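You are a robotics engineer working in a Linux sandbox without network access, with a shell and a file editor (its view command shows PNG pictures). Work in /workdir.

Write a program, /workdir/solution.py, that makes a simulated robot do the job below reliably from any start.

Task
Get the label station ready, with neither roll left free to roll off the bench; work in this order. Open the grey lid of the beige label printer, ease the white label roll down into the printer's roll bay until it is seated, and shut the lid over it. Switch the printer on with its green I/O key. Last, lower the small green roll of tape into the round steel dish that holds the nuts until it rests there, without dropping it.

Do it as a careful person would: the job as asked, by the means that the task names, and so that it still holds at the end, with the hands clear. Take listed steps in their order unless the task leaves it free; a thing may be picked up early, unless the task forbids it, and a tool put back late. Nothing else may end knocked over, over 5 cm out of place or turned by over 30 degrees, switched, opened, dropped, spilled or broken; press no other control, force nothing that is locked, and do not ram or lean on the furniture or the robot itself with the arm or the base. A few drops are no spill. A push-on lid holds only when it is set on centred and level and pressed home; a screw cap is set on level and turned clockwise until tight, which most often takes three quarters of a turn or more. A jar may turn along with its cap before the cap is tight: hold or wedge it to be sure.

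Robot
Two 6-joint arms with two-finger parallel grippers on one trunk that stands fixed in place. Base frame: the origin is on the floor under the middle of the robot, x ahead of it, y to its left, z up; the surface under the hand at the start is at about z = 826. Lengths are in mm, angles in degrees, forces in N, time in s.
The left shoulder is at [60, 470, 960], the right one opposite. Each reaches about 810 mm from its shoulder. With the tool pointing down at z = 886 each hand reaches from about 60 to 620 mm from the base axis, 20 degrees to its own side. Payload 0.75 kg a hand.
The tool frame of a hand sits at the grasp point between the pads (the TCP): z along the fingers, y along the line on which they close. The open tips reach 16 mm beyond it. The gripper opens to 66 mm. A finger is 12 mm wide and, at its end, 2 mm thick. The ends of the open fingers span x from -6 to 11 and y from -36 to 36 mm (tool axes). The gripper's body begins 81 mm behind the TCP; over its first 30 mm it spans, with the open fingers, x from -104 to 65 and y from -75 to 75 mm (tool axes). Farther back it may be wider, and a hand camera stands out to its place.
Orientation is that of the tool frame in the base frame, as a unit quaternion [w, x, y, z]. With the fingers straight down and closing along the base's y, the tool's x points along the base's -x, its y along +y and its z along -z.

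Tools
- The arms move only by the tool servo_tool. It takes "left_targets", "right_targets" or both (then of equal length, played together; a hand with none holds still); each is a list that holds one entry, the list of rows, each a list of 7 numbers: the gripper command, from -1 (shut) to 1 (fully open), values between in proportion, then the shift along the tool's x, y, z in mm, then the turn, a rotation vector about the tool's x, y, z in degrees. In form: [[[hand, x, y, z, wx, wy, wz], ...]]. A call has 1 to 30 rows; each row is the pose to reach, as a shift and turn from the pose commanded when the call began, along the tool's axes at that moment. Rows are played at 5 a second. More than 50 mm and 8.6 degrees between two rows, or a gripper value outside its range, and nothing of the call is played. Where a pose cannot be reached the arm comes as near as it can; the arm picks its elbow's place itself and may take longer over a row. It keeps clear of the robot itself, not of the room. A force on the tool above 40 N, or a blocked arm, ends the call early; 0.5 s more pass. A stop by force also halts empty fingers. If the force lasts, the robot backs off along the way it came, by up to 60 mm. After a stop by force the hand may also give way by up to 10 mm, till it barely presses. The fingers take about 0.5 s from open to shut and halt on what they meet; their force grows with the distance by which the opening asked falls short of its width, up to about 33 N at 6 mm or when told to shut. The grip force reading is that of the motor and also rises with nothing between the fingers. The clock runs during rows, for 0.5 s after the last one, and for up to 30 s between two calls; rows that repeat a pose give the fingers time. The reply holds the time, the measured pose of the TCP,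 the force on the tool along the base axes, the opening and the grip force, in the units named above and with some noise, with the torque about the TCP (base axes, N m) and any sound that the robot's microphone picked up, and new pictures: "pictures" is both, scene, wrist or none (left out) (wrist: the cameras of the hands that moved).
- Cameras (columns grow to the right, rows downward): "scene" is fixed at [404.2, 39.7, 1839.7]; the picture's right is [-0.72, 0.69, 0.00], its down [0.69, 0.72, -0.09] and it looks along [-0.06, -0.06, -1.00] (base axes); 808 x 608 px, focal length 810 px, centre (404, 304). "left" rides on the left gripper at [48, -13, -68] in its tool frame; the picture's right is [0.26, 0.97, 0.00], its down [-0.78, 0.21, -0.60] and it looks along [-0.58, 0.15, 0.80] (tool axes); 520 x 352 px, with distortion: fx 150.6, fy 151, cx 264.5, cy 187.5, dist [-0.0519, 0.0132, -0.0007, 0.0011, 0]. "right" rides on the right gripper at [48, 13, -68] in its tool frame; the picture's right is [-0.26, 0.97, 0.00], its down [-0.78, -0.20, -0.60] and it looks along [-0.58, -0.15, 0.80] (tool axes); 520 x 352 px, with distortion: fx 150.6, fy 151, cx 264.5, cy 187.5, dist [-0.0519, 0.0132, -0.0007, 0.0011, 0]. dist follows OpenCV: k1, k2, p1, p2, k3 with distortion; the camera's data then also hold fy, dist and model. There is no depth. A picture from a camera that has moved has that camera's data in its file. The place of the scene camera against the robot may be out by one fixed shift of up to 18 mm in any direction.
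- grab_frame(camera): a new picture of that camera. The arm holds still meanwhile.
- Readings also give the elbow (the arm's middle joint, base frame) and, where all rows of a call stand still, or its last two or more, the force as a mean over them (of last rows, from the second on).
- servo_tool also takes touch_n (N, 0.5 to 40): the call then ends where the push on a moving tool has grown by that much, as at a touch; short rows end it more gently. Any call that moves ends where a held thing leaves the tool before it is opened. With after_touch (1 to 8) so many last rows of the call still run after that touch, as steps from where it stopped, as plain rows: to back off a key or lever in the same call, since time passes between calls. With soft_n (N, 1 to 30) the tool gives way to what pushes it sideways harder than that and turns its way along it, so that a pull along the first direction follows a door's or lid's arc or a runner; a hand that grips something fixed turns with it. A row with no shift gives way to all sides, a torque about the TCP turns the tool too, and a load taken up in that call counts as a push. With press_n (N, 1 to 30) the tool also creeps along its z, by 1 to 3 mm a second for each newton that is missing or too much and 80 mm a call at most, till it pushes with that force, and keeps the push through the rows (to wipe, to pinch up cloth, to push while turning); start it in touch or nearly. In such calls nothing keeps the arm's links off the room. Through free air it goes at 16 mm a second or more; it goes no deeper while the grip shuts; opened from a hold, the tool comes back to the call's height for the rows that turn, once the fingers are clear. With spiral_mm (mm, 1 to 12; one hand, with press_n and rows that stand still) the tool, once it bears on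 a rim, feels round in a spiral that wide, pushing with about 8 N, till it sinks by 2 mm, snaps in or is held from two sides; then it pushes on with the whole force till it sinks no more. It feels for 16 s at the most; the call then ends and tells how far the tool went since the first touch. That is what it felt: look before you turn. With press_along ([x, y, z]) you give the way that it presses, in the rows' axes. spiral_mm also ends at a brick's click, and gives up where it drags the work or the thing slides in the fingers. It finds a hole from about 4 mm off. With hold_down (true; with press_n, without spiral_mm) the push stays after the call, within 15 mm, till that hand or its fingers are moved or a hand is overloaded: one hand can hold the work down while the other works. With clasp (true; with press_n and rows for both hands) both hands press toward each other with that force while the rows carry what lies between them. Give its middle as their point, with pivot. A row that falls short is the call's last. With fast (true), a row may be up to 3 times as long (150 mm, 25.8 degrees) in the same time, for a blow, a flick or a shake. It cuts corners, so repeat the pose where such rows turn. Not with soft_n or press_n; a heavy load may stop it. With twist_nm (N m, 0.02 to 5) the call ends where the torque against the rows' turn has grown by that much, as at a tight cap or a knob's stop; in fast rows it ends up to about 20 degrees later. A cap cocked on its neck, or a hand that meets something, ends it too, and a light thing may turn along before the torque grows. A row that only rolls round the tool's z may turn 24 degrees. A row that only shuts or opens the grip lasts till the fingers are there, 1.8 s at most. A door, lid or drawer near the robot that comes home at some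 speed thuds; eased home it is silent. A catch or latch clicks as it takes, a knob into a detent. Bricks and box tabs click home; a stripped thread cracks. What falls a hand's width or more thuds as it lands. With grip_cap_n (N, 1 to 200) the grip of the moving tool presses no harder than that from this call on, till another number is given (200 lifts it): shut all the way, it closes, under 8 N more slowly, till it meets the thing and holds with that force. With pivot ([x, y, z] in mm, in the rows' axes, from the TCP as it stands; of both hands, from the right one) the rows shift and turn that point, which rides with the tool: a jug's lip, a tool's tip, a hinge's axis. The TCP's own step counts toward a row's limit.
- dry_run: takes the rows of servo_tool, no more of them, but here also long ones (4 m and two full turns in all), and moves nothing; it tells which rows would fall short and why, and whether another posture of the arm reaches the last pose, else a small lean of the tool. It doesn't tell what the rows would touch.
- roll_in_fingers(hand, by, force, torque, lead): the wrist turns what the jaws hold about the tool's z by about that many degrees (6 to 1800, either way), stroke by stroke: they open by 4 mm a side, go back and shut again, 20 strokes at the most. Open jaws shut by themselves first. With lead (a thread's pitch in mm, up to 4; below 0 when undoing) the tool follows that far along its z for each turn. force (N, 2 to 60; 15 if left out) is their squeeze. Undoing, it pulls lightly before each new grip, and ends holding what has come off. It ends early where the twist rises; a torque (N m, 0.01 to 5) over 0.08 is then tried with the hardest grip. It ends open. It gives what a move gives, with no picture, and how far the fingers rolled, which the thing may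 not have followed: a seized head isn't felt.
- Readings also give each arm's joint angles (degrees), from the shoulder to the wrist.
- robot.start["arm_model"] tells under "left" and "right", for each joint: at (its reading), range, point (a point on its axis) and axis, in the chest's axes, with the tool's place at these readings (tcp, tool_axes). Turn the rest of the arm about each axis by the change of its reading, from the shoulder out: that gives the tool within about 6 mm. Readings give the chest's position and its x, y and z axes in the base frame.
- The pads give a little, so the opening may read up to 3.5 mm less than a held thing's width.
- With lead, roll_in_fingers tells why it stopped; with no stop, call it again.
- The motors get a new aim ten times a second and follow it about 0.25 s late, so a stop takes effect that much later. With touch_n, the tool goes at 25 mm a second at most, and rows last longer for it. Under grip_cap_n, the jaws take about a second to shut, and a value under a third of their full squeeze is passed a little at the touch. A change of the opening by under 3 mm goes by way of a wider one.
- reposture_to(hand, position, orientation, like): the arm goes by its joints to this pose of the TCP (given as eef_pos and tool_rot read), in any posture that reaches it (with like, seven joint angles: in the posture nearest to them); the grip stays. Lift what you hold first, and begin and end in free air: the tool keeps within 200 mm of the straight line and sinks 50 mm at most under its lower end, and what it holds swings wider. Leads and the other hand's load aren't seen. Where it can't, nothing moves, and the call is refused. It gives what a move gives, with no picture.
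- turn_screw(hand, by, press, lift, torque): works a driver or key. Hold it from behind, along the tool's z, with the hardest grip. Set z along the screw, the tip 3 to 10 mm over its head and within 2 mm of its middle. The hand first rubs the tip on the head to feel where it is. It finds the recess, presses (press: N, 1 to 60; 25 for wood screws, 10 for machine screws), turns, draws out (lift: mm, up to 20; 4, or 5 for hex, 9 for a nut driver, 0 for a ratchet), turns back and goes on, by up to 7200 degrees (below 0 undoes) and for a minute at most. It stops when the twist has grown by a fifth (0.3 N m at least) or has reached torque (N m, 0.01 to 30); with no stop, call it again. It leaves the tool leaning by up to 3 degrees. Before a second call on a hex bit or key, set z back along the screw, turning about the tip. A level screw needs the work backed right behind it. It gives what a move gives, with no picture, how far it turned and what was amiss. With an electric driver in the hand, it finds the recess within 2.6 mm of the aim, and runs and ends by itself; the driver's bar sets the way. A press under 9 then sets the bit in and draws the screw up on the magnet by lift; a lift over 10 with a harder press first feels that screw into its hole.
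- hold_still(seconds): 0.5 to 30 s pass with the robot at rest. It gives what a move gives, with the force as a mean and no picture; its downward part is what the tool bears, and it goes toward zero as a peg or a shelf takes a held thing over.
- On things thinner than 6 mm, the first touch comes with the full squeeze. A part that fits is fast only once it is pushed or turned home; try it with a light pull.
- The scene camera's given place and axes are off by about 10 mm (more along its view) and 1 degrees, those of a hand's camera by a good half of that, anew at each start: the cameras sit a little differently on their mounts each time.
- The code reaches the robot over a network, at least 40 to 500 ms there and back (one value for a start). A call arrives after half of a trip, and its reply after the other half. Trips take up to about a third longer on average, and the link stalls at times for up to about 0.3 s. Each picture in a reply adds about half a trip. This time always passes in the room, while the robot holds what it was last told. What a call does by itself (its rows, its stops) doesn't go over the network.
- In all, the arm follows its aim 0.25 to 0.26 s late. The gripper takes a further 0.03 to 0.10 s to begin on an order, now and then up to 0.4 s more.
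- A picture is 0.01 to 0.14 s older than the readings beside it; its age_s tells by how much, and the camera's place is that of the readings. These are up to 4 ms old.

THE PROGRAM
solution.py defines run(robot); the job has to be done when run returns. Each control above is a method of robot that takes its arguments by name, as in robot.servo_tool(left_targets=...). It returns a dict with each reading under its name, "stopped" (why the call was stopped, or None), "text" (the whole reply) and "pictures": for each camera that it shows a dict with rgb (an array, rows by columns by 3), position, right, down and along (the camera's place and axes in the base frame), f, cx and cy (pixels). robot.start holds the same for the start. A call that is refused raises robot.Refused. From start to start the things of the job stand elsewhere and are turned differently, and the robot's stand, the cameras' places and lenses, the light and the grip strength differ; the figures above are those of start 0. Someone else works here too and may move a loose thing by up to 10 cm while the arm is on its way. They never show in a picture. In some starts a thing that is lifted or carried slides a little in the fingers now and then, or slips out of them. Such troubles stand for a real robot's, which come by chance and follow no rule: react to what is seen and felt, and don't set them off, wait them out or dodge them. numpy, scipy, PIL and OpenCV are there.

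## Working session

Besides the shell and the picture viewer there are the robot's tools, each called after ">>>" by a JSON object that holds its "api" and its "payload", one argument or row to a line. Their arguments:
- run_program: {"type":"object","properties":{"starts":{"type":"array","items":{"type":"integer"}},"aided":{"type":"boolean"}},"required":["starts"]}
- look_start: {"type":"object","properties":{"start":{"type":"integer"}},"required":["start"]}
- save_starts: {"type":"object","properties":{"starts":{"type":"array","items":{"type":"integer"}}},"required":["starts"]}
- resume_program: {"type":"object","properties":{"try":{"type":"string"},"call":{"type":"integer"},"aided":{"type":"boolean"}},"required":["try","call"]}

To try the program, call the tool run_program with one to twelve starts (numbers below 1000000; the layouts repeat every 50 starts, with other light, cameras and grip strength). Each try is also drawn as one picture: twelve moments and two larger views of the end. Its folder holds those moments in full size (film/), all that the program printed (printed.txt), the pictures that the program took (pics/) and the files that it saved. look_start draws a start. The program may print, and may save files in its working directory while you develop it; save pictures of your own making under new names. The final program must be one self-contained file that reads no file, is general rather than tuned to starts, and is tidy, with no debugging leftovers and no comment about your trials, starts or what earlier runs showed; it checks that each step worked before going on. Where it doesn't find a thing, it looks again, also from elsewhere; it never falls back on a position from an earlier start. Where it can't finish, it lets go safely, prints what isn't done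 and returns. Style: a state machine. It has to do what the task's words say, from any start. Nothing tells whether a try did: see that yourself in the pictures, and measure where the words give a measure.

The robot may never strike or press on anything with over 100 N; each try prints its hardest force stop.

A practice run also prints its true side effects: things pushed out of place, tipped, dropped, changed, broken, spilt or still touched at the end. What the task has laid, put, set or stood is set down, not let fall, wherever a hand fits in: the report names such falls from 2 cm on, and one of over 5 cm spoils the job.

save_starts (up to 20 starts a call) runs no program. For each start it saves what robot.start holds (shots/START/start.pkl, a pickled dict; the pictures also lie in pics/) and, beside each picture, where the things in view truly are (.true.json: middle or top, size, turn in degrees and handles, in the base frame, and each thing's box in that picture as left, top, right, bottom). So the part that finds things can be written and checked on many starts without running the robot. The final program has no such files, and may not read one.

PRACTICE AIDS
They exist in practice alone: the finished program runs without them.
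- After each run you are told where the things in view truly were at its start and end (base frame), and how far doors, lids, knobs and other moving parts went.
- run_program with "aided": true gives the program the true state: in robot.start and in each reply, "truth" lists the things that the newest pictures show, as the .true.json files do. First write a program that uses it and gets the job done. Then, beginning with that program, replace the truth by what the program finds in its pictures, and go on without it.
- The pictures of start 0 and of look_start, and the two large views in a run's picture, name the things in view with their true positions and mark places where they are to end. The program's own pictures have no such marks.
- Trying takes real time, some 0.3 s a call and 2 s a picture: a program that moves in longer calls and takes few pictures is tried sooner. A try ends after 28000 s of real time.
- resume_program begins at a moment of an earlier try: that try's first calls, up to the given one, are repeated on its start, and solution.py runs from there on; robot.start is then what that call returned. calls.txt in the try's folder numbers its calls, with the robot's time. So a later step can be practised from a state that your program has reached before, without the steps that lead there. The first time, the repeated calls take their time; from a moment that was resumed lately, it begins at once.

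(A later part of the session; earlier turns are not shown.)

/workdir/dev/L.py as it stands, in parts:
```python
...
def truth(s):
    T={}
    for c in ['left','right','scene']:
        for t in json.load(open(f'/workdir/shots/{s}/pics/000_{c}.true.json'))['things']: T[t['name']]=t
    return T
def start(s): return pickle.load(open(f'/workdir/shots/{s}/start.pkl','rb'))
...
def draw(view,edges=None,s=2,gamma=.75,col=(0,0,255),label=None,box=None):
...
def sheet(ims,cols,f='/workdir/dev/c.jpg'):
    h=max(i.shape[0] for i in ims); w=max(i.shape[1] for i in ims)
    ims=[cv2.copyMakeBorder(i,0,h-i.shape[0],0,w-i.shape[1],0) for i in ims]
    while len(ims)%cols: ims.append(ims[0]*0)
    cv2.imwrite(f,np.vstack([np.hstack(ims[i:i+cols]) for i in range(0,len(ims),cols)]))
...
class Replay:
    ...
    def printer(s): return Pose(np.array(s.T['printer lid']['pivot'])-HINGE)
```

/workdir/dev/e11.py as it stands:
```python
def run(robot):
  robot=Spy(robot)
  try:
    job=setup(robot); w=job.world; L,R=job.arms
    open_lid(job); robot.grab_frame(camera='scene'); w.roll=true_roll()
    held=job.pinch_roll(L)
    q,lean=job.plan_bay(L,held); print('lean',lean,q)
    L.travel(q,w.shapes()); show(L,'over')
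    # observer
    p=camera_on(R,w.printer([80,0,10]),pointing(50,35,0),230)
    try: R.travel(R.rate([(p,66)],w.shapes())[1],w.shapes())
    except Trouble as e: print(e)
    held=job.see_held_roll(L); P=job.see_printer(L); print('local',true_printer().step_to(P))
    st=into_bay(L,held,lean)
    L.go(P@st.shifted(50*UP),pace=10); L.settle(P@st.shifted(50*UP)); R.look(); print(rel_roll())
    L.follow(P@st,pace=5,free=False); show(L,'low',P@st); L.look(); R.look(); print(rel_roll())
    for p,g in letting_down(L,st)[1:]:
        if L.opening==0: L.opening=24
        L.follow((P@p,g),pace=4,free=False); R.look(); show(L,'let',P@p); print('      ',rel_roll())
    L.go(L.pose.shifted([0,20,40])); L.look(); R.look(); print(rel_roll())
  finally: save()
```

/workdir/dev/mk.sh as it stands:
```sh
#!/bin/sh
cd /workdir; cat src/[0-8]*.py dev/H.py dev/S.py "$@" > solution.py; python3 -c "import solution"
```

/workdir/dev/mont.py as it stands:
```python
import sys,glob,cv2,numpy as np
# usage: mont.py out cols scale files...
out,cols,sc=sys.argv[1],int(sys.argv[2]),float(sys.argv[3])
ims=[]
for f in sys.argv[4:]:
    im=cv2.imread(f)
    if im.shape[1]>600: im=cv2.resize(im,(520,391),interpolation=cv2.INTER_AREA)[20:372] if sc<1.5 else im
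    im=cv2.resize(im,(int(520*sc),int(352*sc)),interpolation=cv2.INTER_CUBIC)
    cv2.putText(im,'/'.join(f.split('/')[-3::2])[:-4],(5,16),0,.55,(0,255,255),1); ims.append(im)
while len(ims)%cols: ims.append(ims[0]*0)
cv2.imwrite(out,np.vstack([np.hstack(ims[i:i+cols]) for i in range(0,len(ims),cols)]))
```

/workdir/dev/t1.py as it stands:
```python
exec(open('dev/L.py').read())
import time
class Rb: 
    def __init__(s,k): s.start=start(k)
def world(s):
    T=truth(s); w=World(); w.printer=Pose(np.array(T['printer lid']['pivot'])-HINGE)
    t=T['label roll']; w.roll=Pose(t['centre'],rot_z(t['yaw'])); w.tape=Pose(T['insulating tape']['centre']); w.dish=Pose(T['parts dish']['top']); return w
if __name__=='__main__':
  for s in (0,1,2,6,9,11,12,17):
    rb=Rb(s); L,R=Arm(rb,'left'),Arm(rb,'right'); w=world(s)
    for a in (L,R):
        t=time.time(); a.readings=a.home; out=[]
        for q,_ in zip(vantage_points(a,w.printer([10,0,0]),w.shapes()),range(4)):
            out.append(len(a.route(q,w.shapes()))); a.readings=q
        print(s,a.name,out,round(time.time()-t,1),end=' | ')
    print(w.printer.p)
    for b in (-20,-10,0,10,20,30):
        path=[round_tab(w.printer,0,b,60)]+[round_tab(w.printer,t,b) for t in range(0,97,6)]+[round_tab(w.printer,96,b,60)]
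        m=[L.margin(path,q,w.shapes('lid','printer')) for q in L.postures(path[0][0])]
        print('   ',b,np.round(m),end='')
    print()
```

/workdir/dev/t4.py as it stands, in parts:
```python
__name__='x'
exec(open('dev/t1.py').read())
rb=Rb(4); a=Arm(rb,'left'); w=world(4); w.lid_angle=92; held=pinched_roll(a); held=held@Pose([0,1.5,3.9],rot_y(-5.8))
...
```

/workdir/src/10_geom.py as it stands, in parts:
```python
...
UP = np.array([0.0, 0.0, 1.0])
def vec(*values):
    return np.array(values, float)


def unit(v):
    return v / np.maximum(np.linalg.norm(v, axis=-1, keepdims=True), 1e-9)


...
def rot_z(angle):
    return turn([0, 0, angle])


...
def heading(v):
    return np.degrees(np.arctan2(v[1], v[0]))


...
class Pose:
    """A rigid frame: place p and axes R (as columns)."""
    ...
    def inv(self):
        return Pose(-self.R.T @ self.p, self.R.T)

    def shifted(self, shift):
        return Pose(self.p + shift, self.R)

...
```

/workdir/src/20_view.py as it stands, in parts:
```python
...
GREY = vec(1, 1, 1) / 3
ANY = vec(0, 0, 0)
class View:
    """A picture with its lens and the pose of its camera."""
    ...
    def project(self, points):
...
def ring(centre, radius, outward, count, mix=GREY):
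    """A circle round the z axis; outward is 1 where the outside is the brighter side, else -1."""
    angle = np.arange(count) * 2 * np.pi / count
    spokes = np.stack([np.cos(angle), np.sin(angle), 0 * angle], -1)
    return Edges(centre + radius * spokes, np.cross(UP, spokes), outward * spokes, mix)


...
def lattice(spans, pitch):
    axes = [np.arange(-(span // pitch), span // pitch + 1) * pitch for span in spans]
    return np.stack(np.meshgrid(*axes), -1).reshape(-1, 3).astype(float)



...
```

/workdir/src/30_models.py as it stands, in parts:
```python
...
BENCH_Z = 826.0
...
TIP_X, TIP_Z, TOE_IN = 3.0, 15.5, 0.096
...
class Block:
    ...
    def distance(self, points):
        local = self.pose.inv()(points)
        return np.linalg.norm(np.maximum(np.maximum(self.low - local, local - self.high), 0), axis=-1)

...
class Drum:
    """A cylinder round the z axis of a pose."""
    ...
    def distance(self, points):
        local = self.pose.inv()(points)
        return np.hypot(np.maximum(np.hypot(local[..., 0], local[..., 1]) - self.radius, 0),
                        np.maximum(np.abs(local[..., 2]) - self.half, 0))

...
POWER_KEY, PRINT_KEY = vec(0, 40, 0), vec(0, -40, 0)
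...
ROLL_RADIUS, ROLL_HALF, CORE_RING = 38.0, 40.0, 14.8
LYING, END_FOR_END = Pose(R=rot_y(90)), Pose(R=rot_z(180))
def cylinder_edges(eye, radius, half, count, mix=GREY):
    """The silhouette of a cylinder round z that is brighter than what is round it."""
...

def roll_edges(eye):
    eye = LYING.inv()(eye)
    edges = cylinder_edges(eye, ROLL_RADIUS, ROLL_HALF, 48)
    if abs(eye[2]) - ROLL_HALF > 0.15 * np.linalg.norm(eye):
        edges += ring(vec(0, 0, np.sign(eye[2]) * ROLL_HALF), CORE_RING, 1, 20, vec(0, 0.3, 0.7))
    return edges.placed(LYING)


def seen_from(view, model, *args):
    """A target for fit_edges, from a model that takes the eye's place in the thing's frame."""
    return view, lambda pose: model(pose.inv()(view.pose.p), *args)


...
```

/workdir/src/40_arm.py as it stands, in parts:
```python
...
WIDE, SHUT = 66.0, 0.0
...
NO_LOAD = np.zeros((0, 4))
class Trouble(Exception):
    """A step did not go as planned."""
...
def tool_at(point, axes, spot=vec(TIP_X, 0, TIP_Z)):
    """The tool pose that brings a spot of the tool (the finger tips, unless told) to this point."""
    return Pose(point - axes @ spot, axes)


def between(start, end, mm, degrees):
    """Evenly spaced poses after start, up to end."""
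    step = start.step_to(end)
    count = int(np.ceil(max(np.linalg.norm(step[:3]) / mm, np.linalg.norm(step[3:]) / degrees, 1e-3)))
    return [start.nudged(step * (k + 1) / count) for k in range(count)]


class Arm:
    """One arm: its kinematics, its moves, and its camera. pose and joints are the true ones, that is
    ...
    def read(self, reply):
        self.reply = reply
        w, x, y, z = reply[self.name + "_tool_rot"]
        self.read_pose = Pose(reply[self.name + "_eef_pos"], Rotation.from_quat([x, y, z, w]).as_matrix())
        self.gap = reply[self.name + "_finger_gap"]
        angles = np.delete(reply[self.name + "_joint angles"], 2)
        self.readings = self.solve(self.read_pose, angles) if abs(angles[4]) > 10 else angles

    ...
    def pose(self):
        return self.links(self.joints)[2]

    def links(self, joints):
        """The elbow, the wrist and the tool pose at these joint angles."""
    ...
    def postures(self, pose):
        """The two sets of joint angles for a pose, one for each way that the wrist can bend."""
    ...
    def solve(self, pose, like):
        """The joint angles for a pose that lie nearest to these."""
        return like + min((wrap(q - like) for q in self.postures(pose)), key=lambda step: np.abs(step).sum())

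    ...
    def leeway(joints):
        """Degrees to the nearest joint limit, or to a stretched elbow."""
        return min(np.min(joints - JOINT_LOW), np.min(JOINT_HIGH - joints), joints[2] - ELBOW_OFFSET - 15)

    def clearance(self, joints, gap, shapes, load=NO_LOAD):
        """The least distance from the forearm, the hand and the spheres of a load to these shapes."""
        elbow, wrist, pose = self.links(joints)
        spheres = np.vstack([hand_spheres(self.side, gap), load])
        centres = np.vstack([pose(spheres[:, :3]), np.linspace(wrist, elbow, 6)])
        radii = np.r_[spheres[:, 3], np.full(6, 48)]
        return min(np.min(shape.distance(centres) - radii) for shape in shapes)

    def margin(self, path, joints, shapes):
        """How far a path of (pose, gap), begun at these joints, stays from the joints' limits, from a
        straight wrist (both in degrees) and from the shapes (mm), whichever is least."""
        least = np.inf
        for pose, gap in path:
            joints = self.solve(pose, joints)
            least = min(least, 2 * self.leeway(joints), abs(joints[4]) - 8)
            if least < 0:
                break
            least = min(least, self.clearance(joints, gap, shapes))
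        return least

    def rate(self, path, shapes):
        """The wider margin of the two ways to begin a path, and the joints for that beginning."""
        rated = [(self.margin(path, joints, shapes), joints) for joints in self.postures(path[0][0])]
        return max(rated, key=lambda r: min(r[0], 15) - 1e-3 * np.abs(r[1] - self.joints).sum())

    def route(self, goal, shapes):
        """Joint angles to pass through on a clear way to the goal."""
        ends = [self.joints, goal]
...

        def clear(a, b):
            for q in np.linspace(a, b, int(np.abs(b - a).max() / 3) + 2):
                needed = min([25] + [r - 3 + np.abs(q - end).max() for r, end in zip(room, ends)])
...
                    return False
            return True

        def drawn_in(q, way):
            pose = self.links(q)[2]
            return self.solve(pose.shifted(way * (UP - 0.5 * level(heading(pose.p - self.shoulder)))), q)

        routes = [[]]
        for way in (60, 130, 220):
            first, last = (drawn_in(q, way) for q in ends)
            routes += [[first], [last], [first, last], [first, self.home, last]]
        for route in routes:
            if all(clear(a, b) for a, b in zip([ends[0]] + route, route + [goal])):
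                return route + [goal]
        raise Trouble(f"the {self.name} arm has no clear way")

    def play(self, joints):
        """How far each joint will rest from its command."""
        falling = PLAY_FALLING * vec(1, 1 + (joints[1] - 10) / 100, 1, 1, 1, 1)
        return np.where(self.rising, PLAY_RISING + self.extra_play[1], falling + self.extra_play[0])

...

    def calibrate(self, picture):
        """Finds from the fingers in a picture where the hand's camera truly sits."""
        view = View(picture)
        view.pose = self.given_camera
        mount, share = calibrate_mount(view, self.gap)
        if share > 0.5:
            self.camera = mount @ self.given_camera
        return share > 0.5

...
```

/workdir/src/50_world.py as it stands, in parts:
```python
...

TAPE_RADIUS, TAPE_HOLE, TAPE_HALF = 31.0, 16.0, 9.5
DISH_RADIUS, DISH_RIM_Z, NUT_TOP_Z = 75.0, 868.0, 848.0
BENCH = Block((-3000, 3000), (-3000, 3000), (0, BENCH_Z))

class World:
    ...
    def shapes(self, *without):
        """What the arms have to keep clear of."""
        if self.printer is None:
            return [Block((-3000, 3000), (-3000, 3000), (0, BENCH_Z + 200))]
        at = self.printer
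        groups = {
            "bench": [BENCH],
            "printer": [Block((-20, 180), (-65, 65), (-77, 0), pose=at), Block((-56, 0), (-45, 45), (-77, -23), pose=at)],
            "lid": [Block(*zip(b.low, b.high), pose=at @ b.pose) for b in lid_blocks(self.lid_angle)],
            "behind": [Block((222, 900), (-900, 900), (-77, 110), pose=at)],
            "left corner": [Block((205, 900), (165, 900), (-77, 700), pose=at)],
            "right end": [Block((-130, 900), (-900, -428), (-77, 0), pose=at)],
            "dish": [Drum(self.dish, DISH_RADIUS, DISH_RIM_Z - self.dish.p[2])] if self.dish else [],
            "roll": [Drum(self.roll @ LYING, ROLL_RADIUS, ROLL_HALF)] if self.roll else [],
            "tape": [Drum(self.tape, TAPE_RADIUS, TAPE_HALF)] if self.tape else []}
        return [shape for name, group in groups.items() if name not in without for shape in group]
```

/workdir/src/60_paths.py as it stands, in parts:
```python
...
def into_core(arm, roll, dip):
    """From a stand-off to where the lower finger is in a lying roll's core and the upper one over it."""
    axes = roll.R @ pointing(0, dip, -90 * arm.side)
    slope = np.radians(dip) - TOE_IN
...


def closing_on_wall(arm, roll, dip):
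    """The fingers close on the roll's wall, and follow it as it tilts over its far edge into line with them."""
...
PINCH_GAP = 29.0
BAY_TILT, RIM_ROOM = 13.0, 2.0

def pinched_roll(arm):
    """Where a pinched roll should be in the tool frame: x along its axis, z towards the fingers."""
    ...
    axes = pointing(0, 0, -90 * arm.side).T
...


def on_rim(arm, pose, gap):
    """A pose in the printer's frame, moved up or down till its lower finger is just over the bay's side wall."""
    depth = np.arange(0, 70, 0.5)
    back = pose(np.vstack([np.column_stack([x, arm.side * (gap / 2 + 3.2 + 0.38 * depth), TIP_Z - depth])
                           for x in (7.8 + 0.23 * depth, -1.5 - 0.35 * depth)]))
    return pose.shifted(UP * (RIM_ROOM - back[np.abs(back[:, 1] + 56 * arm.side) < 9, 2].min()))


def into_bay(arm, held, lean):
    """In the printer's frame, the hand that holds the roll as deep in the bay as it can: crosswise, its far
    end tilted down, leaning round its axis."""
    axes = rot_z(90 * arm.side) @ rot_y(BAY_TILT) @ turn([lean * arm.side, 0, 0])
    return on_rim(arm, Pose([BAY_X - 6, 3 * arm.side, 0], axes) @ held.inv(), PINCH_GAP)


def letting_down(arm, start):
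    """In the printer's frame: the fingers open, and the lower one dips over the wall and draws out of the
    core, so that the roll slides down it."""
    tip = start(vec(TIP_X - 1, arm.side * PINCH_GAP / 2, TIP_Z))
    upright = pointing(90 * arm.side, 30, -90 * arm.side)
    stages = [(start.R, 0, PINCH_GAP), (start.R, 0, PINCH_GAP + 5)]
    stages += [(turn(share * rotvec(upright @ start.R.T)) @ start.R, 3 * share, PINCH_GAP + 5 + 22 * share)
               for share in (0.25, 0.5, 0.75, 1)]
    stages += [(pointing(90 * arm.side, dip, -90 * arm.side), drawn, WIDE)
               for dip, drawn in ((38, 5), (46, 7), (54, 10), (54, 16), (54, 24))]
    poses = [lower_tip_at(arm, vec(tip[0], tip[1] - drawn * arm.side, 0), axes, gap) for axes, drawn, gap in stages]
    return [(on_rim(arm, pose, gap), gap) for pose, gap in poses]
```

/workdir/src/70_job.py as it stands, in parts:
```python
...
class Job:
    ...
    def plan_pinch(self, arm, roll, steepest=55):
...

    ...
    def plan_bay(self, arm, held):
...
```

>>> {"api": "run_program", "payload": {
  "starts": [4],
  "aided": true
}}

```text
start 4: the program ran to its end; ended at 141 s after 87 calls; force stops 0; side effects: none; picture: runs/014_start4/film.png
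truly, at the start (base frame, mm): printer lid middle [407.0, 145.0, 928.0], turned to -0.0 degrees (shut 0.0, open 105.0); label roll middle [259.0, -82.0, 864.0], turned -16.0 degrees; printer power key middle [305.0, 185.0, 901.0], slid to -0.0 (shut 0.0, open 2.0); insulating tape middle [241.0, -190.0, 835.0], turned -90.0 degrees; parts dish top [440.0, -60.0, 840.0], turned -90.0 degrees; print key middle [305.0, 105.0, 901.0], slid to -0.0 (shut 0.0, open 2.0); scale power key middle [272.0, -510.0, 869.0], slid to -0.0 (shut 0.0, open 2.0); tare key middle [272.0, -550.0, 869.0], slid to -0.0 (shut 0.0, open 2.0); parts scale middle [375.0, -435.0, 863.0], turned -90.0 degrees; label printer middle [367.0, 145.0, 864.0], turned -90.0 degrees; label printer plug middle [535.0, 313.0, 906.0], turned 0.0 degrees; label printer cord middle [509.0, 237.0, 836.0]; nut middle [432.0, -30.0, 844.0], turned -21.0 degrees; barcode scanner middle [588.0, 10.0, 922.0], turned -90.0 degrees; nut middle [410.0, -72.0, 844.0], turned 25.0 degrees; nut middle [438.0, -63.0, 844.0], turned 2.0 degrees
truly, at the end (base frame, mm): printer lid middle [514.0, 145.0, 979.0], turned to 92.8 degrees (shut 0.0, open 105.0); label roll middle [402.0, 143.0, 876.0], turned -90.0 degrees; printer power key middle [305.0, 185.0, 901.0], slid to -0.0 (shut 0.0, open 2.0); insulating tape middle [241.0, -190.0, 835.0], turned -90.0 degrees; parts dish top [440.0, -60.0, 840.0], turned -90.0 degrees; label printer middle [367.0, 145.0, 864.0], turned -90.0 degrees; print key middle [305.0, 105.0, 901.0], slid to -0.0 (shut 0.0, open 2.0); label printer plug middle [535.0, 313.0, 906.0], turned 0.0 degrees; nut middle [432.0, -30.0, 844.0], turned -21.0 degrees; nut middle [410.0, -72.0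, 844.0], turned 25.0 degrees; nut middle [438.0, -63.0, 844.0], turned 2.0 degrees; steel parts dish middle [440.0, -60.0, 847.0], turned -90.0 degrees; nut middle [470.0, -49.0, 844.0], turned -44.0 degrees; nut middle [444.0, -91.0, 844.0], turned -90.0 degrees; nut middle [466.0, -76.0, 844.0], turned -67.0 degrees; scanner trigger middle [584.0, 10.0, 941.0], slid to -0.0 (shut 0.0, open 4.0)
truly, parts that move: printer lid turns from 0 (shut) to 105 (open) degrees: -0 at the start, -0 to 92.8 on the way, 92.8 at the end; printer power key slides from 0 (shut) to 2 (open) mm: -0 at the start, -0 to -0 on the way, -0 at the end; print key slides from 0 (shut) to 2 (open) mm: -0 at the start, -0 to -0 on the way, -0 at the end; scale power key slides from 0 (shut) to 2 (open) mm: -0 at the start, -0 to -0 on the way, -0 at the end; tare key slides from 0 (shut) to 2 (open) mm: -0 at the start, -0 to -0 on the way, -0 at the end; come key slides from 0 (shut) to 2 (open) mm: -0 at the start, -0 to -0 on the way, -0 at the end; down key slides from 0 (shut) to 2 (open) mm: -0 at the start, -0 to -0 on the way, -0 at the end; remote power key slides from 0 (shut) to 2 (open) mm: -0 at the start, -0 to -0 on the way, -0 at the end
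 72 72 vs true [1.1 2.8 0.7] yaw -0.4 tilt 20.3/20 vs nominal [-0.3  1.5  0.3] [-0.  -1.1  1.5]
lean 0 [ 16.5  12.7 115.5 -92.3 -69.7 -35.6]
over     [51] l [ 399.3  175.  1002.9]  F [1.9 2.2 2.9] gap 28.3 18.5 J [ 16.  13. 115. -93. -70. -36.]
   held fit 42 72 vs true [1.5 2.8 0.5] yaw 0.5 tilt 14.9/16 vs nominal [-0.1  1.2 -0.5] [-0.   0.1  1.3]
local [ 0.1  3.1  0.7 -0.2 -0.2 -0.2]
roll [95. -3. 48.] yaw -91.0 tilt 14
low      [60] l [399.3 175.8 932.8] [-0.4 -0.4 -0.6  0.2 -0.2 -0.3] F [ 2.9 -1.8  4. ] gap 28.2 18.2 J [ 16.  23. 118. -87. -71. -51.]
roll [96. -3. -1.] yaw -91.0 tilt 14
let      [64] l [399.  176.2 934.8] [-0.8  0.7 -1.1  0.1 -0.1 -0.2] F [ 10.3  -2.  -10.5] gap 34.8 1.2 J [ 16.  23. 119. -87. -71. -50.]
       roll [95. -3. -6.] yaw -90.0 tilt 20
let      [66] l [398.9 175.1 934.1] [-0.7  1.1 -1.4  0.3 -0.1 -0.1] F [ -1.    2.1 -11.1] gap 39.4 0.6 J [ 17.  21. 118. -90. -67. -47.]
       roll [95. -3. -8.] yaw -90.0 tilt 19
let      [68] l [398.7 173.7 933.3] [-0.9  1.8 -2.   0.7  0.1 -0.2] F [ -1.6   2.  -11.3] gap 45.4 1.5 J [ 18.  19. 118. -94. -63. -42.]
       roll [ 95.  -2. -11.] yaw -90.0 tilt 18
let      [70] l [398.6 172.2 931.8] [-0.9  2.8 -4.2  0.6  0.5 -0. ] F [ -1.1   4.1 -12.1] gap 51.1 1.3 J [ 19.  17. 117. -98. -59. -37.]
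       roll [ 95.  -2. -14.] yaw -90.0 tilt 17
let      [72] l [399.  170.  931.8] [-0.4  3.3 -4.7  0.6  0.4  0.1] F [ -0.9   4.1 -13.1] gap 57.0 1.7 J [  21.   16.  116. -102.  -56.  -32.]
       roll [ 95.  -2. -16.] yaw -90.0 tilt 16
let      [74] l [398.8 163.8 931.2] [-0.6  2.7 -5.4  0.4  0.4 -0.1] F [  0.9   2.4 -12.8] gap 66.1 0.0 J [  24.   14.  113. -113.  -52.  -21.]
       roll [ 95.  -1. -18.] yaw -90.0 tilt 15
let      [76] l [398.7 160.5 928.1] [-0.7  2.2 -4.   0.4  0.2 -0.2] F [ -0.2   2.3 -10.7] gap 66.1 0.0 J [  27.   14.  110. -125.  -49.   -8.]
       roll [ 95.  -1. -18.] yaw -90.0 tilt 15
let      [78] l [398.7 159.  927.8] [-0.7  2.4 -0.   0.1  0.2 -0. ] F [-12.7   8.   -1.6] gap 66.1 0.0 J [  30.   14.  106. -138.  -49.    4.]
       roll [ 96.  -1. -18.] yaw -90.0 tilt 15
let      [80] l [400.1 164.2 930.3] [ 0.7  1.6 -1.3  0.3 -0.3 -0.2] F [13.6 -9.  -5. ] gap 66.1 0.0 J [  29.   13.  106. -138.  -50.    4.]
       roll [ 97.   0. -19.] yaw -91.0 tilt 13
let      [82] l [400.  170.9 937.3] [ 0.6  0.3  0.5  0.3 -0.4 -0.5] F [13.5 -8.2 -3. ] gap 66.1 0.0 J [  28.   12.  106. -139.  -51.    4.]
       roll [ 97.  -2. -27.] yaw -90.0 tilt 4
roll [ 97.  -2. -27.] yaw -90.0 tilt 4
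```

```bash
cd /workdir
P=runs/014_start4/pics; F=($(ls $P/*_right.png)); n=${#F[@]}; python3 dev/mont.py dev/c.jpg 3 1.0 ${F[$((n-12))]} ${F[$((n-8))]} ${F[$((n-4))]} ${F[$((n-1))]} $(ls $P/*_left.png | tail -1) $(ls runs/014_start4/v*held.jpg | tail -1)
```

```text
(no output)
```

View /workdir/dev/c.jpg

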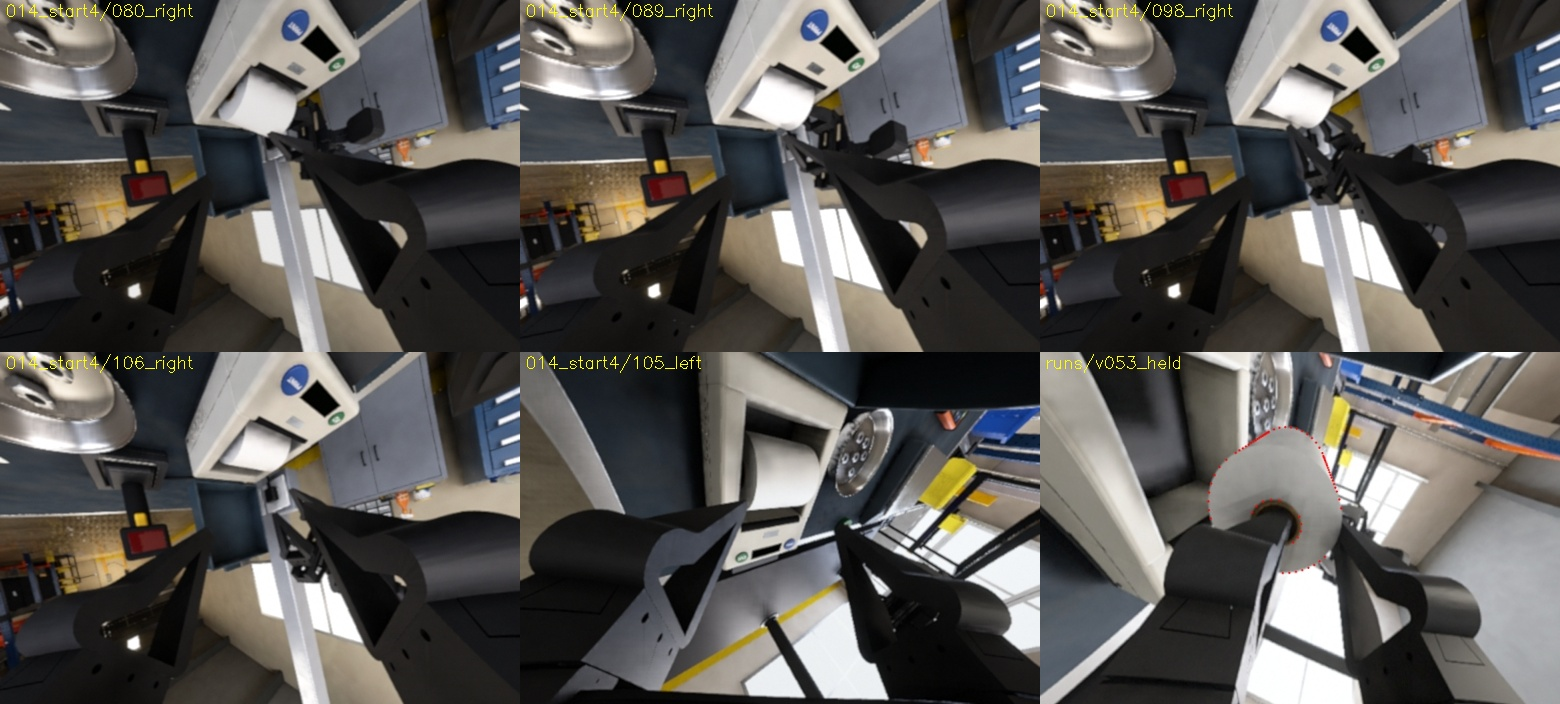

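```bash
cd /workdir && python3 - <<'E'
s=open('src/30_models.py').read()
s=s.replace('''def roll_edges(eye):
    eye = LYING.inv()(eye)
    edges = cylinder_edges(eye, ROLL_RADIUS, ROLL_HALF, 48)''','''def roll_edges(eye, mix=GREY):
    eye = LYING.inv()(eye)
    edges = cylinder_edges(eye, ROLL_RADIUS, ROLL_HALF, 48, mix)''')
s=s.replace('''def seen_from(view''','''# The tape's frame lies in its middle, the dish's in the middle of its rim; both have z up.
TAPE_RADIUS, TAPE_CORE, TAPE_HALF = 31.0, 19.0, 9.5
DISH_RADIUS, DISH_HEIGHT, NUT_TOPS = 75.0, 42.0, -20.0
GREEN = vec(-0.5, 1, -0.5)


def tape_edges(eye):
    return cylinder_edges(eye, TAPE_RADIUS, TAPE_HALF, 48, GREEN) + ring(TAPE_HALF * UP, TAPE_CORE, 1, 24, GREEN)


def dish_edges(eye):
    return ring(vec(0, 0, 0), DISH_RADIUS, -1, 72, ANY)


def seen_from(view''')
open('src/30_models.py','w').write(s)
s=open('src/50_world.py').read()
s=s.replace('''TAPE_RADIUS, TAPE_HOLE, TAPE_HALF = 31.0, 16.0, 9.5
DISH_RADIUS, DISH_RIM_Z, NUT_TOP_Z = 75.0, 868.0, 848.0
''','''BENCH_EDGE = -115.0
''').replace("Drum(self.dish, DISH_RADIUS, DISH_RIM_Z - self.dish.p[2])","Drum(self.dish.shifted(-UP * DISH_HEIGHT), DISH_RADIUS, DISH_HEIGHT)")
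open('src/50_world.py','w').write(s)
s=open('src/60_paths.py').read()
s=s.replace("BAY_TILT, RIM_ROOM = 13.0, 2.0","BAY_TILT, RIM_ROOM = 13.0, 1.0").replace("BAY_X - 6","BAY_X - 7")
s=s.replace("((38, 5), (46, 7), (54, 10), (54, 16), (54, 24))","((38, 5), (46, 8), (54, 12), (60, 16), (60, 20), (58, 27))")
s+='''

def onto_key(printer, axes):
    """Shut fingers over the power key, and on it with their lowest corner in its middle."""
    corner = vec(TIP_X, 0, TIP_Z) - 3 * np.r_[unit(axes[2, :2]), 0]
    return [(tool_at(printer(POWER_KEY + height * UP), axes, corner), SHUT) for height in (40, 8, 0)]


TAPE_GAP = 16.5


def onto_tape(tape, axes, hand):
    """From a stand-off, one finger goes into the tape's hole and one beside it, and they close on its wall.
    hand is 1 where the tape's middle is to lie towards the tool's +y, else -1."""
    outward, ahead = -hand * axes[:, 1], axes[:, 2] * vec(1, 1, 0)
    stops = [(21, 75, 34), (21, TAPE_HALF + 10, 34), (21, -3, 34), (22.3, -3, TAPE_GAP + 3)]
    return [(tool_at(tape.p + radius * outward + height * UP + 6 * ahead, axes), gap) for radius, height, gap in stops]
'''
open('src/60_paths.py','w').write(s)
s=open('src/40_arm.py').read()
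s=s.replace('''    def margin(self, path, joints, shapes):''','''    def margin(self, path, joints, shapes, load=NO_LOAD):''').replace("least = min(least, self.clearance(joints, gap, shapes))","least = min(least, self.clearance(joints, gap, shapes, load))")
s=s.replace("min(r[0], 15) - 1e-3 * np.abs","min(r[0], 15) - 0.01 * np.abs")
s=s.replace('''    def calibrate(self, picture):''','''    def carry(self, path, shapes, path_shapes):
        """Takes the load to where a path begins: level, straight and as low as it can, if the wrist allows."""
        goal = path[0][0]
        for rise in (0, 20, 45, 80):
            top = max(self.pose.p[2], goal.p[2]) + rise
            stops = [self.pose] + [pose.shifted(UP * (top - pose.p[2])) for pose in (self.pose, goal)] + [goal]
            way = [(pose, self.gap) for a, b in zip(stops, stops[1:]) for pose in between(a, b, 20, 6)]
            if self.margin(way, self.joints, shapes, self.load) > 6 and self.margin(way + path, self.joints, path_shapes) > 3:
                return self.go(*stops[1:], pace=15)
        return self.travel(self.rate(path, path_shapes)[1], shapes)

    def calibrate(self, picture):''')
open('src/40_arm.py','w').write(s)
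s=open('src/70_job.py').read()
s+='''
    def plan_turn(self, held):
        """A pose on the bench that the right hand can lay the roll in and the left hand can take it from."""
        world, arm = self.world, self.right
        now, shapes = arm.pose @ held, world.shapes("roll", "bench")
        spots = lattice((140, 140, 0), 35) + vec(*now.p[:2], BENCH_Z + ROLL_RADIUS)
        inside = world.printer.inv()(spots)[:, 0] - BENCH_EDGE
        room = np.min([shape.distance(spots) for shape in shapes], 0)
        costs = np.linalg.norm(spots - now.p, axis=1) + 2 * np.maximum(100 - inside, 0) + 2 * np.maximum(90 - room, 0)
        for _, spot in sorted((c, tuple(s)) for c, s, i, r in zip(costs, spots, inside, room) if i > 60 and r > 68):
            for yaw in sorted(range(-60, 165, 15), key=lambda yaw: abs(yaw - heading(now.R[:, 0]))):
                roll = Pose(spot, rot_z(yaw))
                for dip in (20, 30):
                    path = laying_down(arm, held, roll, dip)
                    if arm.rate(path, world.shapes("roll"))[0] > 10 and self.suits_left(roll):
                        return roll, path
        raise Trouble("there is no room to lay the roll down")

    def suits_left(self, roll):
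        return any(self.left.rate(into_core(self.left, way, dip) + closing_on_wall(self.left, way, dip), self.world.shapes("roll"))[0] > 12
                   for way in (roll, roll @ END_FOR_END) for dip in (20, 25, 30))
'''
open('src/70_job.py','w').write(s)
s=open('src/60_paths.py').read()
s=s.replace('''def on_rim(''','''def laying_down(arm, held, roll, dip):
    """The way to lay a held roll in this pose, to let go of it and to draw back."""
    closing = closing_on_wall(arm, roll.shifted(-UP), dip)
    path = [(closing[-1][0].shifted(30 * UP), PINCH_GAP)] + closing[::-1] + into_core(arm, roll, dip)[::-1]
    return [(pose @ pinched_roll(arm) @ held.inv(), gap) for pose, gap in path]


def on_rim(''')
open('src/60_paths.py','w').write(s)
s=open('dev/t1.py').read()
s=s.replace("w.dish=Pose(T['parts dish']['top'])","w.dish=Pose(T['parts dish']['top']).shifted(28*UP)")
open('dev/t1.py','w').write(s)
s=open('dev/S.py').read()
s=s.replace("w.dish=Pose(T['parts dish']['top'])","w.dish=Pose(T['parts dish']['top']).shifted(28*UP)")
open('dev/S.py','w').write(s)
E
cat > dev/t3.py <<'E'
__name__='x'
exec(open('dev/t1.py').read())
def fake(a):
    def go(*t,**k):
        for p in t:
            for x in between(a.pose,p,10,3): a.readings=a.solve(x,a.readings)
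        print('cart',round(t[0].p[2]),end=' ')
    def travel(q,sh):
        r=a.route(q,sh); print('TRAVEL',len(r),np.round(q-a.readings),end=' '); a.readings=q
    a.go=go; a.travel=travel
for s in range(20):
    job=Job.__new__(Job); rb=Rb(s); job.left,job.right=job.arms=[Arm(rb,'left'),Arm(rb,'right')]; job.world=w=world(s); w.lid_angle=92
    for a in job.arms: a.readings=a.home; fake(a); a.gap=29
    def pinch(a):
        q,(way,dip)=job.plan_pinch(a,w.roll); a.readings=q
        for p,g in into_core(a,way,dip)+closing_on_wall(a,way,dip): a.readings=a.solve(p,a.readings)
        a.readings=a.solve(p.shifted(30*UP),a.readings); held=pinched_roll(a); a.load=np.array([[*held([x, 0, 0]), 44] for x in (-20, 20)])
        print(a.name[0],'az',round(heading(way.R[:,0])),'dip',dip,end=' '); return held
    print(s,end=' '); t=time.time()
    try:
        if not job.suits_left(w.roll):
            held=pinch(job.right); roll,path=job.plan_turn(held); print('->',roll.p[:2]-w.roll.p[:2],round(heading(roll.R[:,0])),end=' ')
            job.right.carry(path,w.shapes('roll'),w.shapes('roll')); w.roll=roll
        L=job.left; held=pinch(L); st=into_bay(L,held,0); path=[(w.printer@p,g) for p,g in [(st.shifted(75*UP),29)]+letting_down(L,st)]
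        L.carry(path,w.shapes('roll'),w.shapes('roll','printer')); print(round(L.margin(path,L.joints,w.shapes('roll','printer'))),round(time.time()-t,1))
    except Trouble as e: print(e)
E
python3 dev/t3.py
```

```text
0 r az 64 dip 20 -> [ 41.69 -21.29] -15 cart 940 l az -15 dip 20 TRAVEL 3 [ -51.  -18.   25.  -14. -120.  -32.] 11 0.3
1 r az 86 dip 25 -> [36.37 19.58] 135 cart 947 l az -45 dip 20 TRAVEL 3 [ -63.  -10.    6.   28. -106.  -84.] 11 0.2
2 r az 100 dip 20 -> [ -2.65 -19.98] 15 TRAVEL 4 [  40.   -1.    3. -188.    2. -100.] l az 15 dip 20 TRAVEL 3 [ -61.  -36.   57.  -21. -158.  -45.] 11 0.3
3 r az 119 dip 20 -> [27.61 13.34] 0 TRAVEL 4 [  50.    2.   -3. -157.   -5.  -99.] l az 0 dip 20 TRAVEL 3 [ -62.  -29.   44.  -17. -143.  -46.] 11 0.4
4 l az -16 dip 20 TRAVEL 3 [ -72.  -27.   37.  -10. -135.  -61.] 11 0.1
5 r az 110 dip 20 -> [ 29.78 -20.67] 0 TRAVEL 4 [  44.    3.   -4. -167.    4. -100.] l az 0 dip 20 TRAVEL 3 [ -61.  -30.   46.  -17. -142.  -45.] 11 0.3
6 l az -21 dip 20 TRAVEL 3 [ -65.   -9.    5.    0. -124.  -67.] 11 0.1
7 r az -24 dip 20 -> [-21.07  28.8 ] -45 cart 940 l az -45 dip 20 TRAVEL 3 [-47. -20.  29. -14. -88. -19.] 11 0.9
8 l az -93 dip 20 cart 1006 11 0.0
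9 r az 15 dip 20 -> [-20.27  38.95] 0 cart 960 l az 0 dip 25 TRAVEL 3 [ -54.  -37.   64.  -22. -140.  -29.] 11 0.1
10 l az -14 dip 20 TRAVEL 3 [ -60.   -9.    7.  -10. -126.  -49.] 11 0.1
11 r az 13 dip 20 -> [-20.14   3.43] 0 cart 940 l az 0 dip 20 TRAVEL 3 [ -59.  -22.   31.  -19. -141.  -39.] 11 0.1
12 l az -60 dip 20 TRAVEL 2 [ -52.   -0.   -9. -108.  -53.   73.] 11 0.1
13 l az -36 dip 20 TRAVEL 3 [ -66.  -11.    8.   16. -114.  -78.] 11 0.1
14 r az 43 dip 25 -> [14.36 13.39] 60 TRAVEL 3 [ -14.    2.   -8.  109.  -50. -128.] l az -120 dip 25 cart 1006 11 0.1
15 r az 13 dip 20 -> [-20.14   3.43] -15 cart 960 l az -15 dip 20 TRAVEL 3 [ -54.  -26.   38.  -11. -123.  -40.] 11 0.2
16 r az 95 dip 20 -> [33.67 15.19] 15 cart 940 l az 15 dip 20 TRAVEL 3 [ -64.  -23.   33.  -25. -158.  -46.] 11 0.3
17 r az 95 dip 40 -> [32.07 -1.56] 0 TRAVEL 3 [ 33.  20. -14.  35. 107.  44.] l az 0 dip 20 TRAVEL 3 [ -65.  -32.   48.  -14. -145.  -56.] 11 0.3
18 r az 3 dip 20 -> [50.23  0.8 ] -15 cart 940 l az -15 dip 20 TRAVEL 3 [ -55.  -36.   58.  -15. -125.  -30.] 11 0.1
19 r az -69 dip 40 -> [47.03  3.66] -45 cart 953 l az -45 dip 20 TRAVEL 3 [-49. -16.  21.   1. -89. -38.] 11 0.1
```

```bash
cd /workdir && python3 - <<'E'
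s=open('src/40_arm.py').read()
i=s.index('    def carry('); j=s.index('    def calibrate(')
s=s[:i]+s[j:]
s=s.replace('''    def margin(self, path, joints, shapes, load=NO_LOAD):''','''    def margin(self, path, joints, shapes):''').replace("least = min(least, self.clearance(joints, gap, shapes, load))","least = min(least, self.clearance(joints, gap, shapes))")
i=s.index('    def route('); j=s.index('    def play(')
s=s[:i]+'''    def moved_to(self, joints, point):
        """These joint angles with the wrist's kept and the others changed so that the TCP is at this point."""
        joints = joints.copy()
        for _ in range(12):
            joints[:3] += 0.7 * (self.postures(Pose(point, self.links(joints)[2].R))[0] - joints)[:3]
        return joints

    def route(self, goal, shapes):
        """Joint angles to pass through on a clear way to the goal. A load is carried straight and low."""
        ends = [self.joints, goal]
        room = [self.clearance(q, self.gap, shapes, self.load) for q in ends]

        def clear(a, b):
            for q in np.linspace(a, b, int(np.abs(b - a).max() / 3) + 2):
                needed = min([22] + [r - 4 + np.abs(q - end).max() / 2 for r, end in zip(room, ends)])
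                if self.leeway(q) < 0 or self.clearance(q, self.gap, shapes, self.load) < needed:
                    return False
            return True

        places = np.array([self.links(q)[2].p for q in ends])
        count = int(np.abs(goal - self.joints).max() / 55) + 2
        level_routes = [[self.moved_to(q, vec(x, y, places[:, 2].max() + rise))
                         for q, (x, y, _) in zip(np.linspace(*ends, count), np.linspace(*places, count))]
                        for rise in (0, 25, 55, 100, 160)]
        routes = level_routes + [[]] if len(self.load) else [[]] + level_routes
        routes += [[route[0], self.home, route[-1]] for route in level_routes]
        for route in routes:
            if all(clear(a, b) for a, b in zip([self.joints] + route, route + [goal])):
                return [q for q in route if min(np.abs(q - end).max() for end in ends) > 1] + [goal]
        raise Trouble(f"the {self.name} arm has no clear way")

'''+s[j:]
open('src/40_arm.py','w').write(s)
s=open('src/70_job.py').read()
i=s.index('        costs = np.linalg.norm(spots'); j=s.index('        raise Trouble("there is no room')
s=s[:i]+'''        costs = np.linalg.norm(spots - now.p, axis=1) + 2 * np.maximum(100 - inside, 0) + 2 * np.maximum(90 - room, 0)
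        choice = [(cost + 1.5 * abs(yaw - heading(now.R[:, 0])), yaw, *spot) for yaw in range(-60, 165, 15)
                  for cost, spot in zip(costs[(inside > 60) & (room > 68)], spots[(inside > 60) & (room > 68)])]
        for _, yaw, *spot in sorted(choice):
            roll = Pose(spot, rot_z(yaw))
            for dip in (20, 30) if self.suits_left(roll) else ():
                path = laying_down(arm, held, roll, dip)
                margin, joints = arm.rate(path, world.shapes("roll"))
                if margin > 10:
                    return roll, path, joints
'''+s[j:]
open('src/70_job.py','w').write(s)
E
cat > dev/t3.py <<'E'
__name__='x'
exec(open('dev/t1.py').read())
def fake(a):
    def travel(q,sh):
        r=[a.joints]+a.route(q,sh); P=[a.links(x)[2] for u,v in zip(r,r[1:]) for x in np.linspace(u,v,10)]
        c=np.array([p(pinched_roll(a).p) for p in P]); d=[np.degrees(np.arcsin(-p.R[2,2])) for p in P]
        print('T',len(r)-1,np.round(q-a.readings)[3:],'edge',round(c[:,0].min()-w.printer.p[0]+115),'top',round(c[:,2].max()),'dip',round(min(d)),round(max(d)),end=' '); a.readings=q
    a.travel=travel
for s in range(20):
    job=Job.__new__(Job); rb=Rb(s); job.left,job.right=job.arms=[Arm(rb,'left'),Arm(rb,'right')]; job.world=w=world(s); w.lid_angle=92
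    for a in job.arms: a.readings=a.home; fake(a); a.gap=29
    def pinch(a):
        q,(way,dip)=job.plan_pinch(a,w.roll); n=len(a.route(q,w.shapes())); a.readings=q
        for p,g in into_core(a,way,dip)+closing_on_wall(a,way,dip): a.readings=a.solve(p,a.readings)
        a.readings=a.solve(p.shifted(30*UP),a.readings); held=pinched_roll(a); a.load=np.array([[*held([x, 0, 0]), 44] for x in (-20, 20)])
        print(a.name[0],n,'az',round(heading(way.R[:,0])),'dip',dip,end=' '); return held
    print(s,end=' '); t=time.time()
    try:
        if not job.suits_left(w.roll):
            held=pinch(job.right); roll,path,q=job.plan_turn(held); print('->',np.round(roll.p[:2]-w.roll.p[:2]),round(heading(roll.R[:,0])),end=' ')
            job.right.travel(q,w.shapes('roll')); w.roll=roll
        L=job.left; held=pinch(L); q,lean=job.plan_bay(L,held); L.travel(q,w.shapes('roll')); print(round(time.time()-t,1))
    except Trouble as e: print(e)
E
python3 dev/t3.py
```

```text
0 r 1 az 64 dip 20 -> [ 42. -21.] -15 T 5 [135. -38. -72.] edge 62 top 980 dip 2 20 l 1 az -15 dip 20 T 5 [ -14. -120.  -32.] edge 111 top 1003 dip 12 22 0.3
1 r 1 az 86 dip 25 -> [36. 20.] 135 T 2 [-59. -42.  24.] edge 48 top 918 dip 22 30 l 1 az -45 dip 20 T 4 [  28. -106.  -84.] edge 94 top 1032 dip 9 27 0.3
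2 r 1 az 100 dip 20 -> [ -3. -90.] 135 T 1 [-37.  30.   6.] edge 69 top 914 dip 20 30 l 1 az -45 dip 20 T 4 [ 21. -95. -65.] edge 98 top 1001 dip 12 26 0.4
3 r 1 az 119 dip 20 -> [ 28. -22.] 135 T 2 [-19.  11.   8.] edge 48 top 912 dip 20 30 l 1 az -45 dip 20 T 4 [ 22. -95. -66.] edge 93 top 1001 dip 12 26 0.3
4 l 4 az -16 dip 20 T 5 [ -10. -135.  -61.] edge 84 top 1001 dip 12 28 0.1
5 r 1 az 110 dip 20 -> [ 30. -56.] 135 T 1 [-28.  21.   8.] edge 57 top 911 dip 20 30 l 1 az -45 dip 20 T 4 [ 22. -94. -66.] edge 103 top 1001 dip 12 26 0.3
6 l 1 az -21 dip 20 T 5 [   0. -124.  -67.] edge 100 top 1001 dip 12 28 0.1
7 r 1 az -24 dip 20 -> [-21.  29.] -45 T 1 [16. 20. -3.] edge 97 top 908 dip 19 20 l 1 az -45 dip 20 T 4 [-14. -88. -19.] edge 97 top 1003 dip 12 20 0.2
8 l 4 az -93 dip 20 T 3 [-22. -36.   4.] edge 44 top 1038 dip 9 20 0.1
9 r 1 az 15 dip 20 -> [-20.  39.] 0 T 1 [23. 15. -9.] edge 109 top 910 dip 19 20 the left arm has no clear way
10 l 1 az -14 dip 20 T 5 [ -10. -126.  -49.] edge 75 top 1001 dip 12 25 0.1
11 r 1 az 13 dip 20 -> [-20.   3.] 0 T 1 [15. 14. -5.] edge 96 top 907 dip 19 20 l 1 az 0 dip 20 T 5 [ -19. -141.  -39.] edge 96 top 1006 dip 12 25 0.2
12 l 1 az -60 dip 20 T 3 [-108.  -53.   73.] edge 61 top 1002 dip 2 20 0.1
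13 l 1 az -36 dip 20 T 5 [  16. -114.  -78.] edge 98 top 1001 dip 12 29 0.1
14 r 1 az 43 dip 25 -> [14. 13.] 60 T 5 [ 109.  -50. -128.] edge 78 top 936 dip 21 37 l 5 az -120 dip 25 T 4 [ 24.   0. -33.] edge 69 top 1032 dip 10 25 0.3
15 r 1 az 13 dip 20 -> [-20.   3.] -15 T 3 [29. 24. -8.] edge 108 top 938 dip 17 20 l 1 az -15 dip 20 T 5 [ -11. -123.  -40.] edge 108 top 1003 dip 12 24 0.2
16 r 1 az 95 dip 20 -> [ 34. -20.] 135 T 1 [-41. -37.  19.] edge 48 top 926 dip 18 30 l 1 az -45 dip 20 T 4 [ 37. -99. -81.] edge 93 top 1001 dip 11 30 0.3
17 r 1 az 95 dip 40 -> [32. -2.] 0 T 4 [ 35. 107.  44.] edge 43 top 975 dip 19 40 l 4 az 0 dip 20 T 5 [ -14. -145.  -56.] edge 93 top 1005 dip 12 28 0.4
18 r 1 az 3 dip 20 -> [50.  1.] -15 T 1 [ 9.  8. -5.] edge 60 top 906 dip 20 20 l 1 az -15 dip 20 T 5 [ -15. -125.  -30.] edge 110 top 1010 dip 12 23 0.2
19 r 1 az -69 dip 40 -> [47.  4.] -45 T 1 [-18. -13. -10.] edge 75 top 911 dip 30 40 l 1 az -45 dip 20 T 4 [  1. -89. -38.] edge 121 top 1001 dip 12 21 0.2
```

```bash
cd /workdir && python3 - <<'E'
s=open('src/40_arm.py').read()
s=s.replace('''        routes += [[route[0], self.home, route[-1]] for route in level_routes]
''','''        detours = np.random.default_rng(0).normal(size=(400, 2, 6)) * np.linspace(5, 30, 400)[:, None, None]
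        routes += [list(ends + detour) for detour in detours]
''')
open('src/40_arm.py','w').write(s)
E
python3 dev/t3.py | sed -n '10p'
cat > dev/t5.py <<'E'
exec(open('dev/L.py').read())
ims=[]
for s in (0,2,3,5,7,9,10,11,14,15,18,19):
    T=truth(s); v=View(start(s)['pictures']['scene']); row=[]
    for n,k,r in (('parts dish','top',80),('insulating tape','centre',40),('label roll','centre',60)):
        c=v.project(T[n][k]); row.append(draw(v,None,256/(2*r),1,box=(c[0]-r,c[1]-r,c[0]+r,c[1]+r),label=s)[:255,:255])
    ims+=row
sheet(ims,6)
E
python3 dev/t5.py
```

```text
9 r 1 az 15 dip 20 -> [-20.  39.] 0 T 1 [23. 15. -9.] edge 109 top 910 dip 19 20 l 3 az 0 dip 25 T 5 [ -22. -140.  -29.] edge 113 top 1012 dip 12 25 0.3
```

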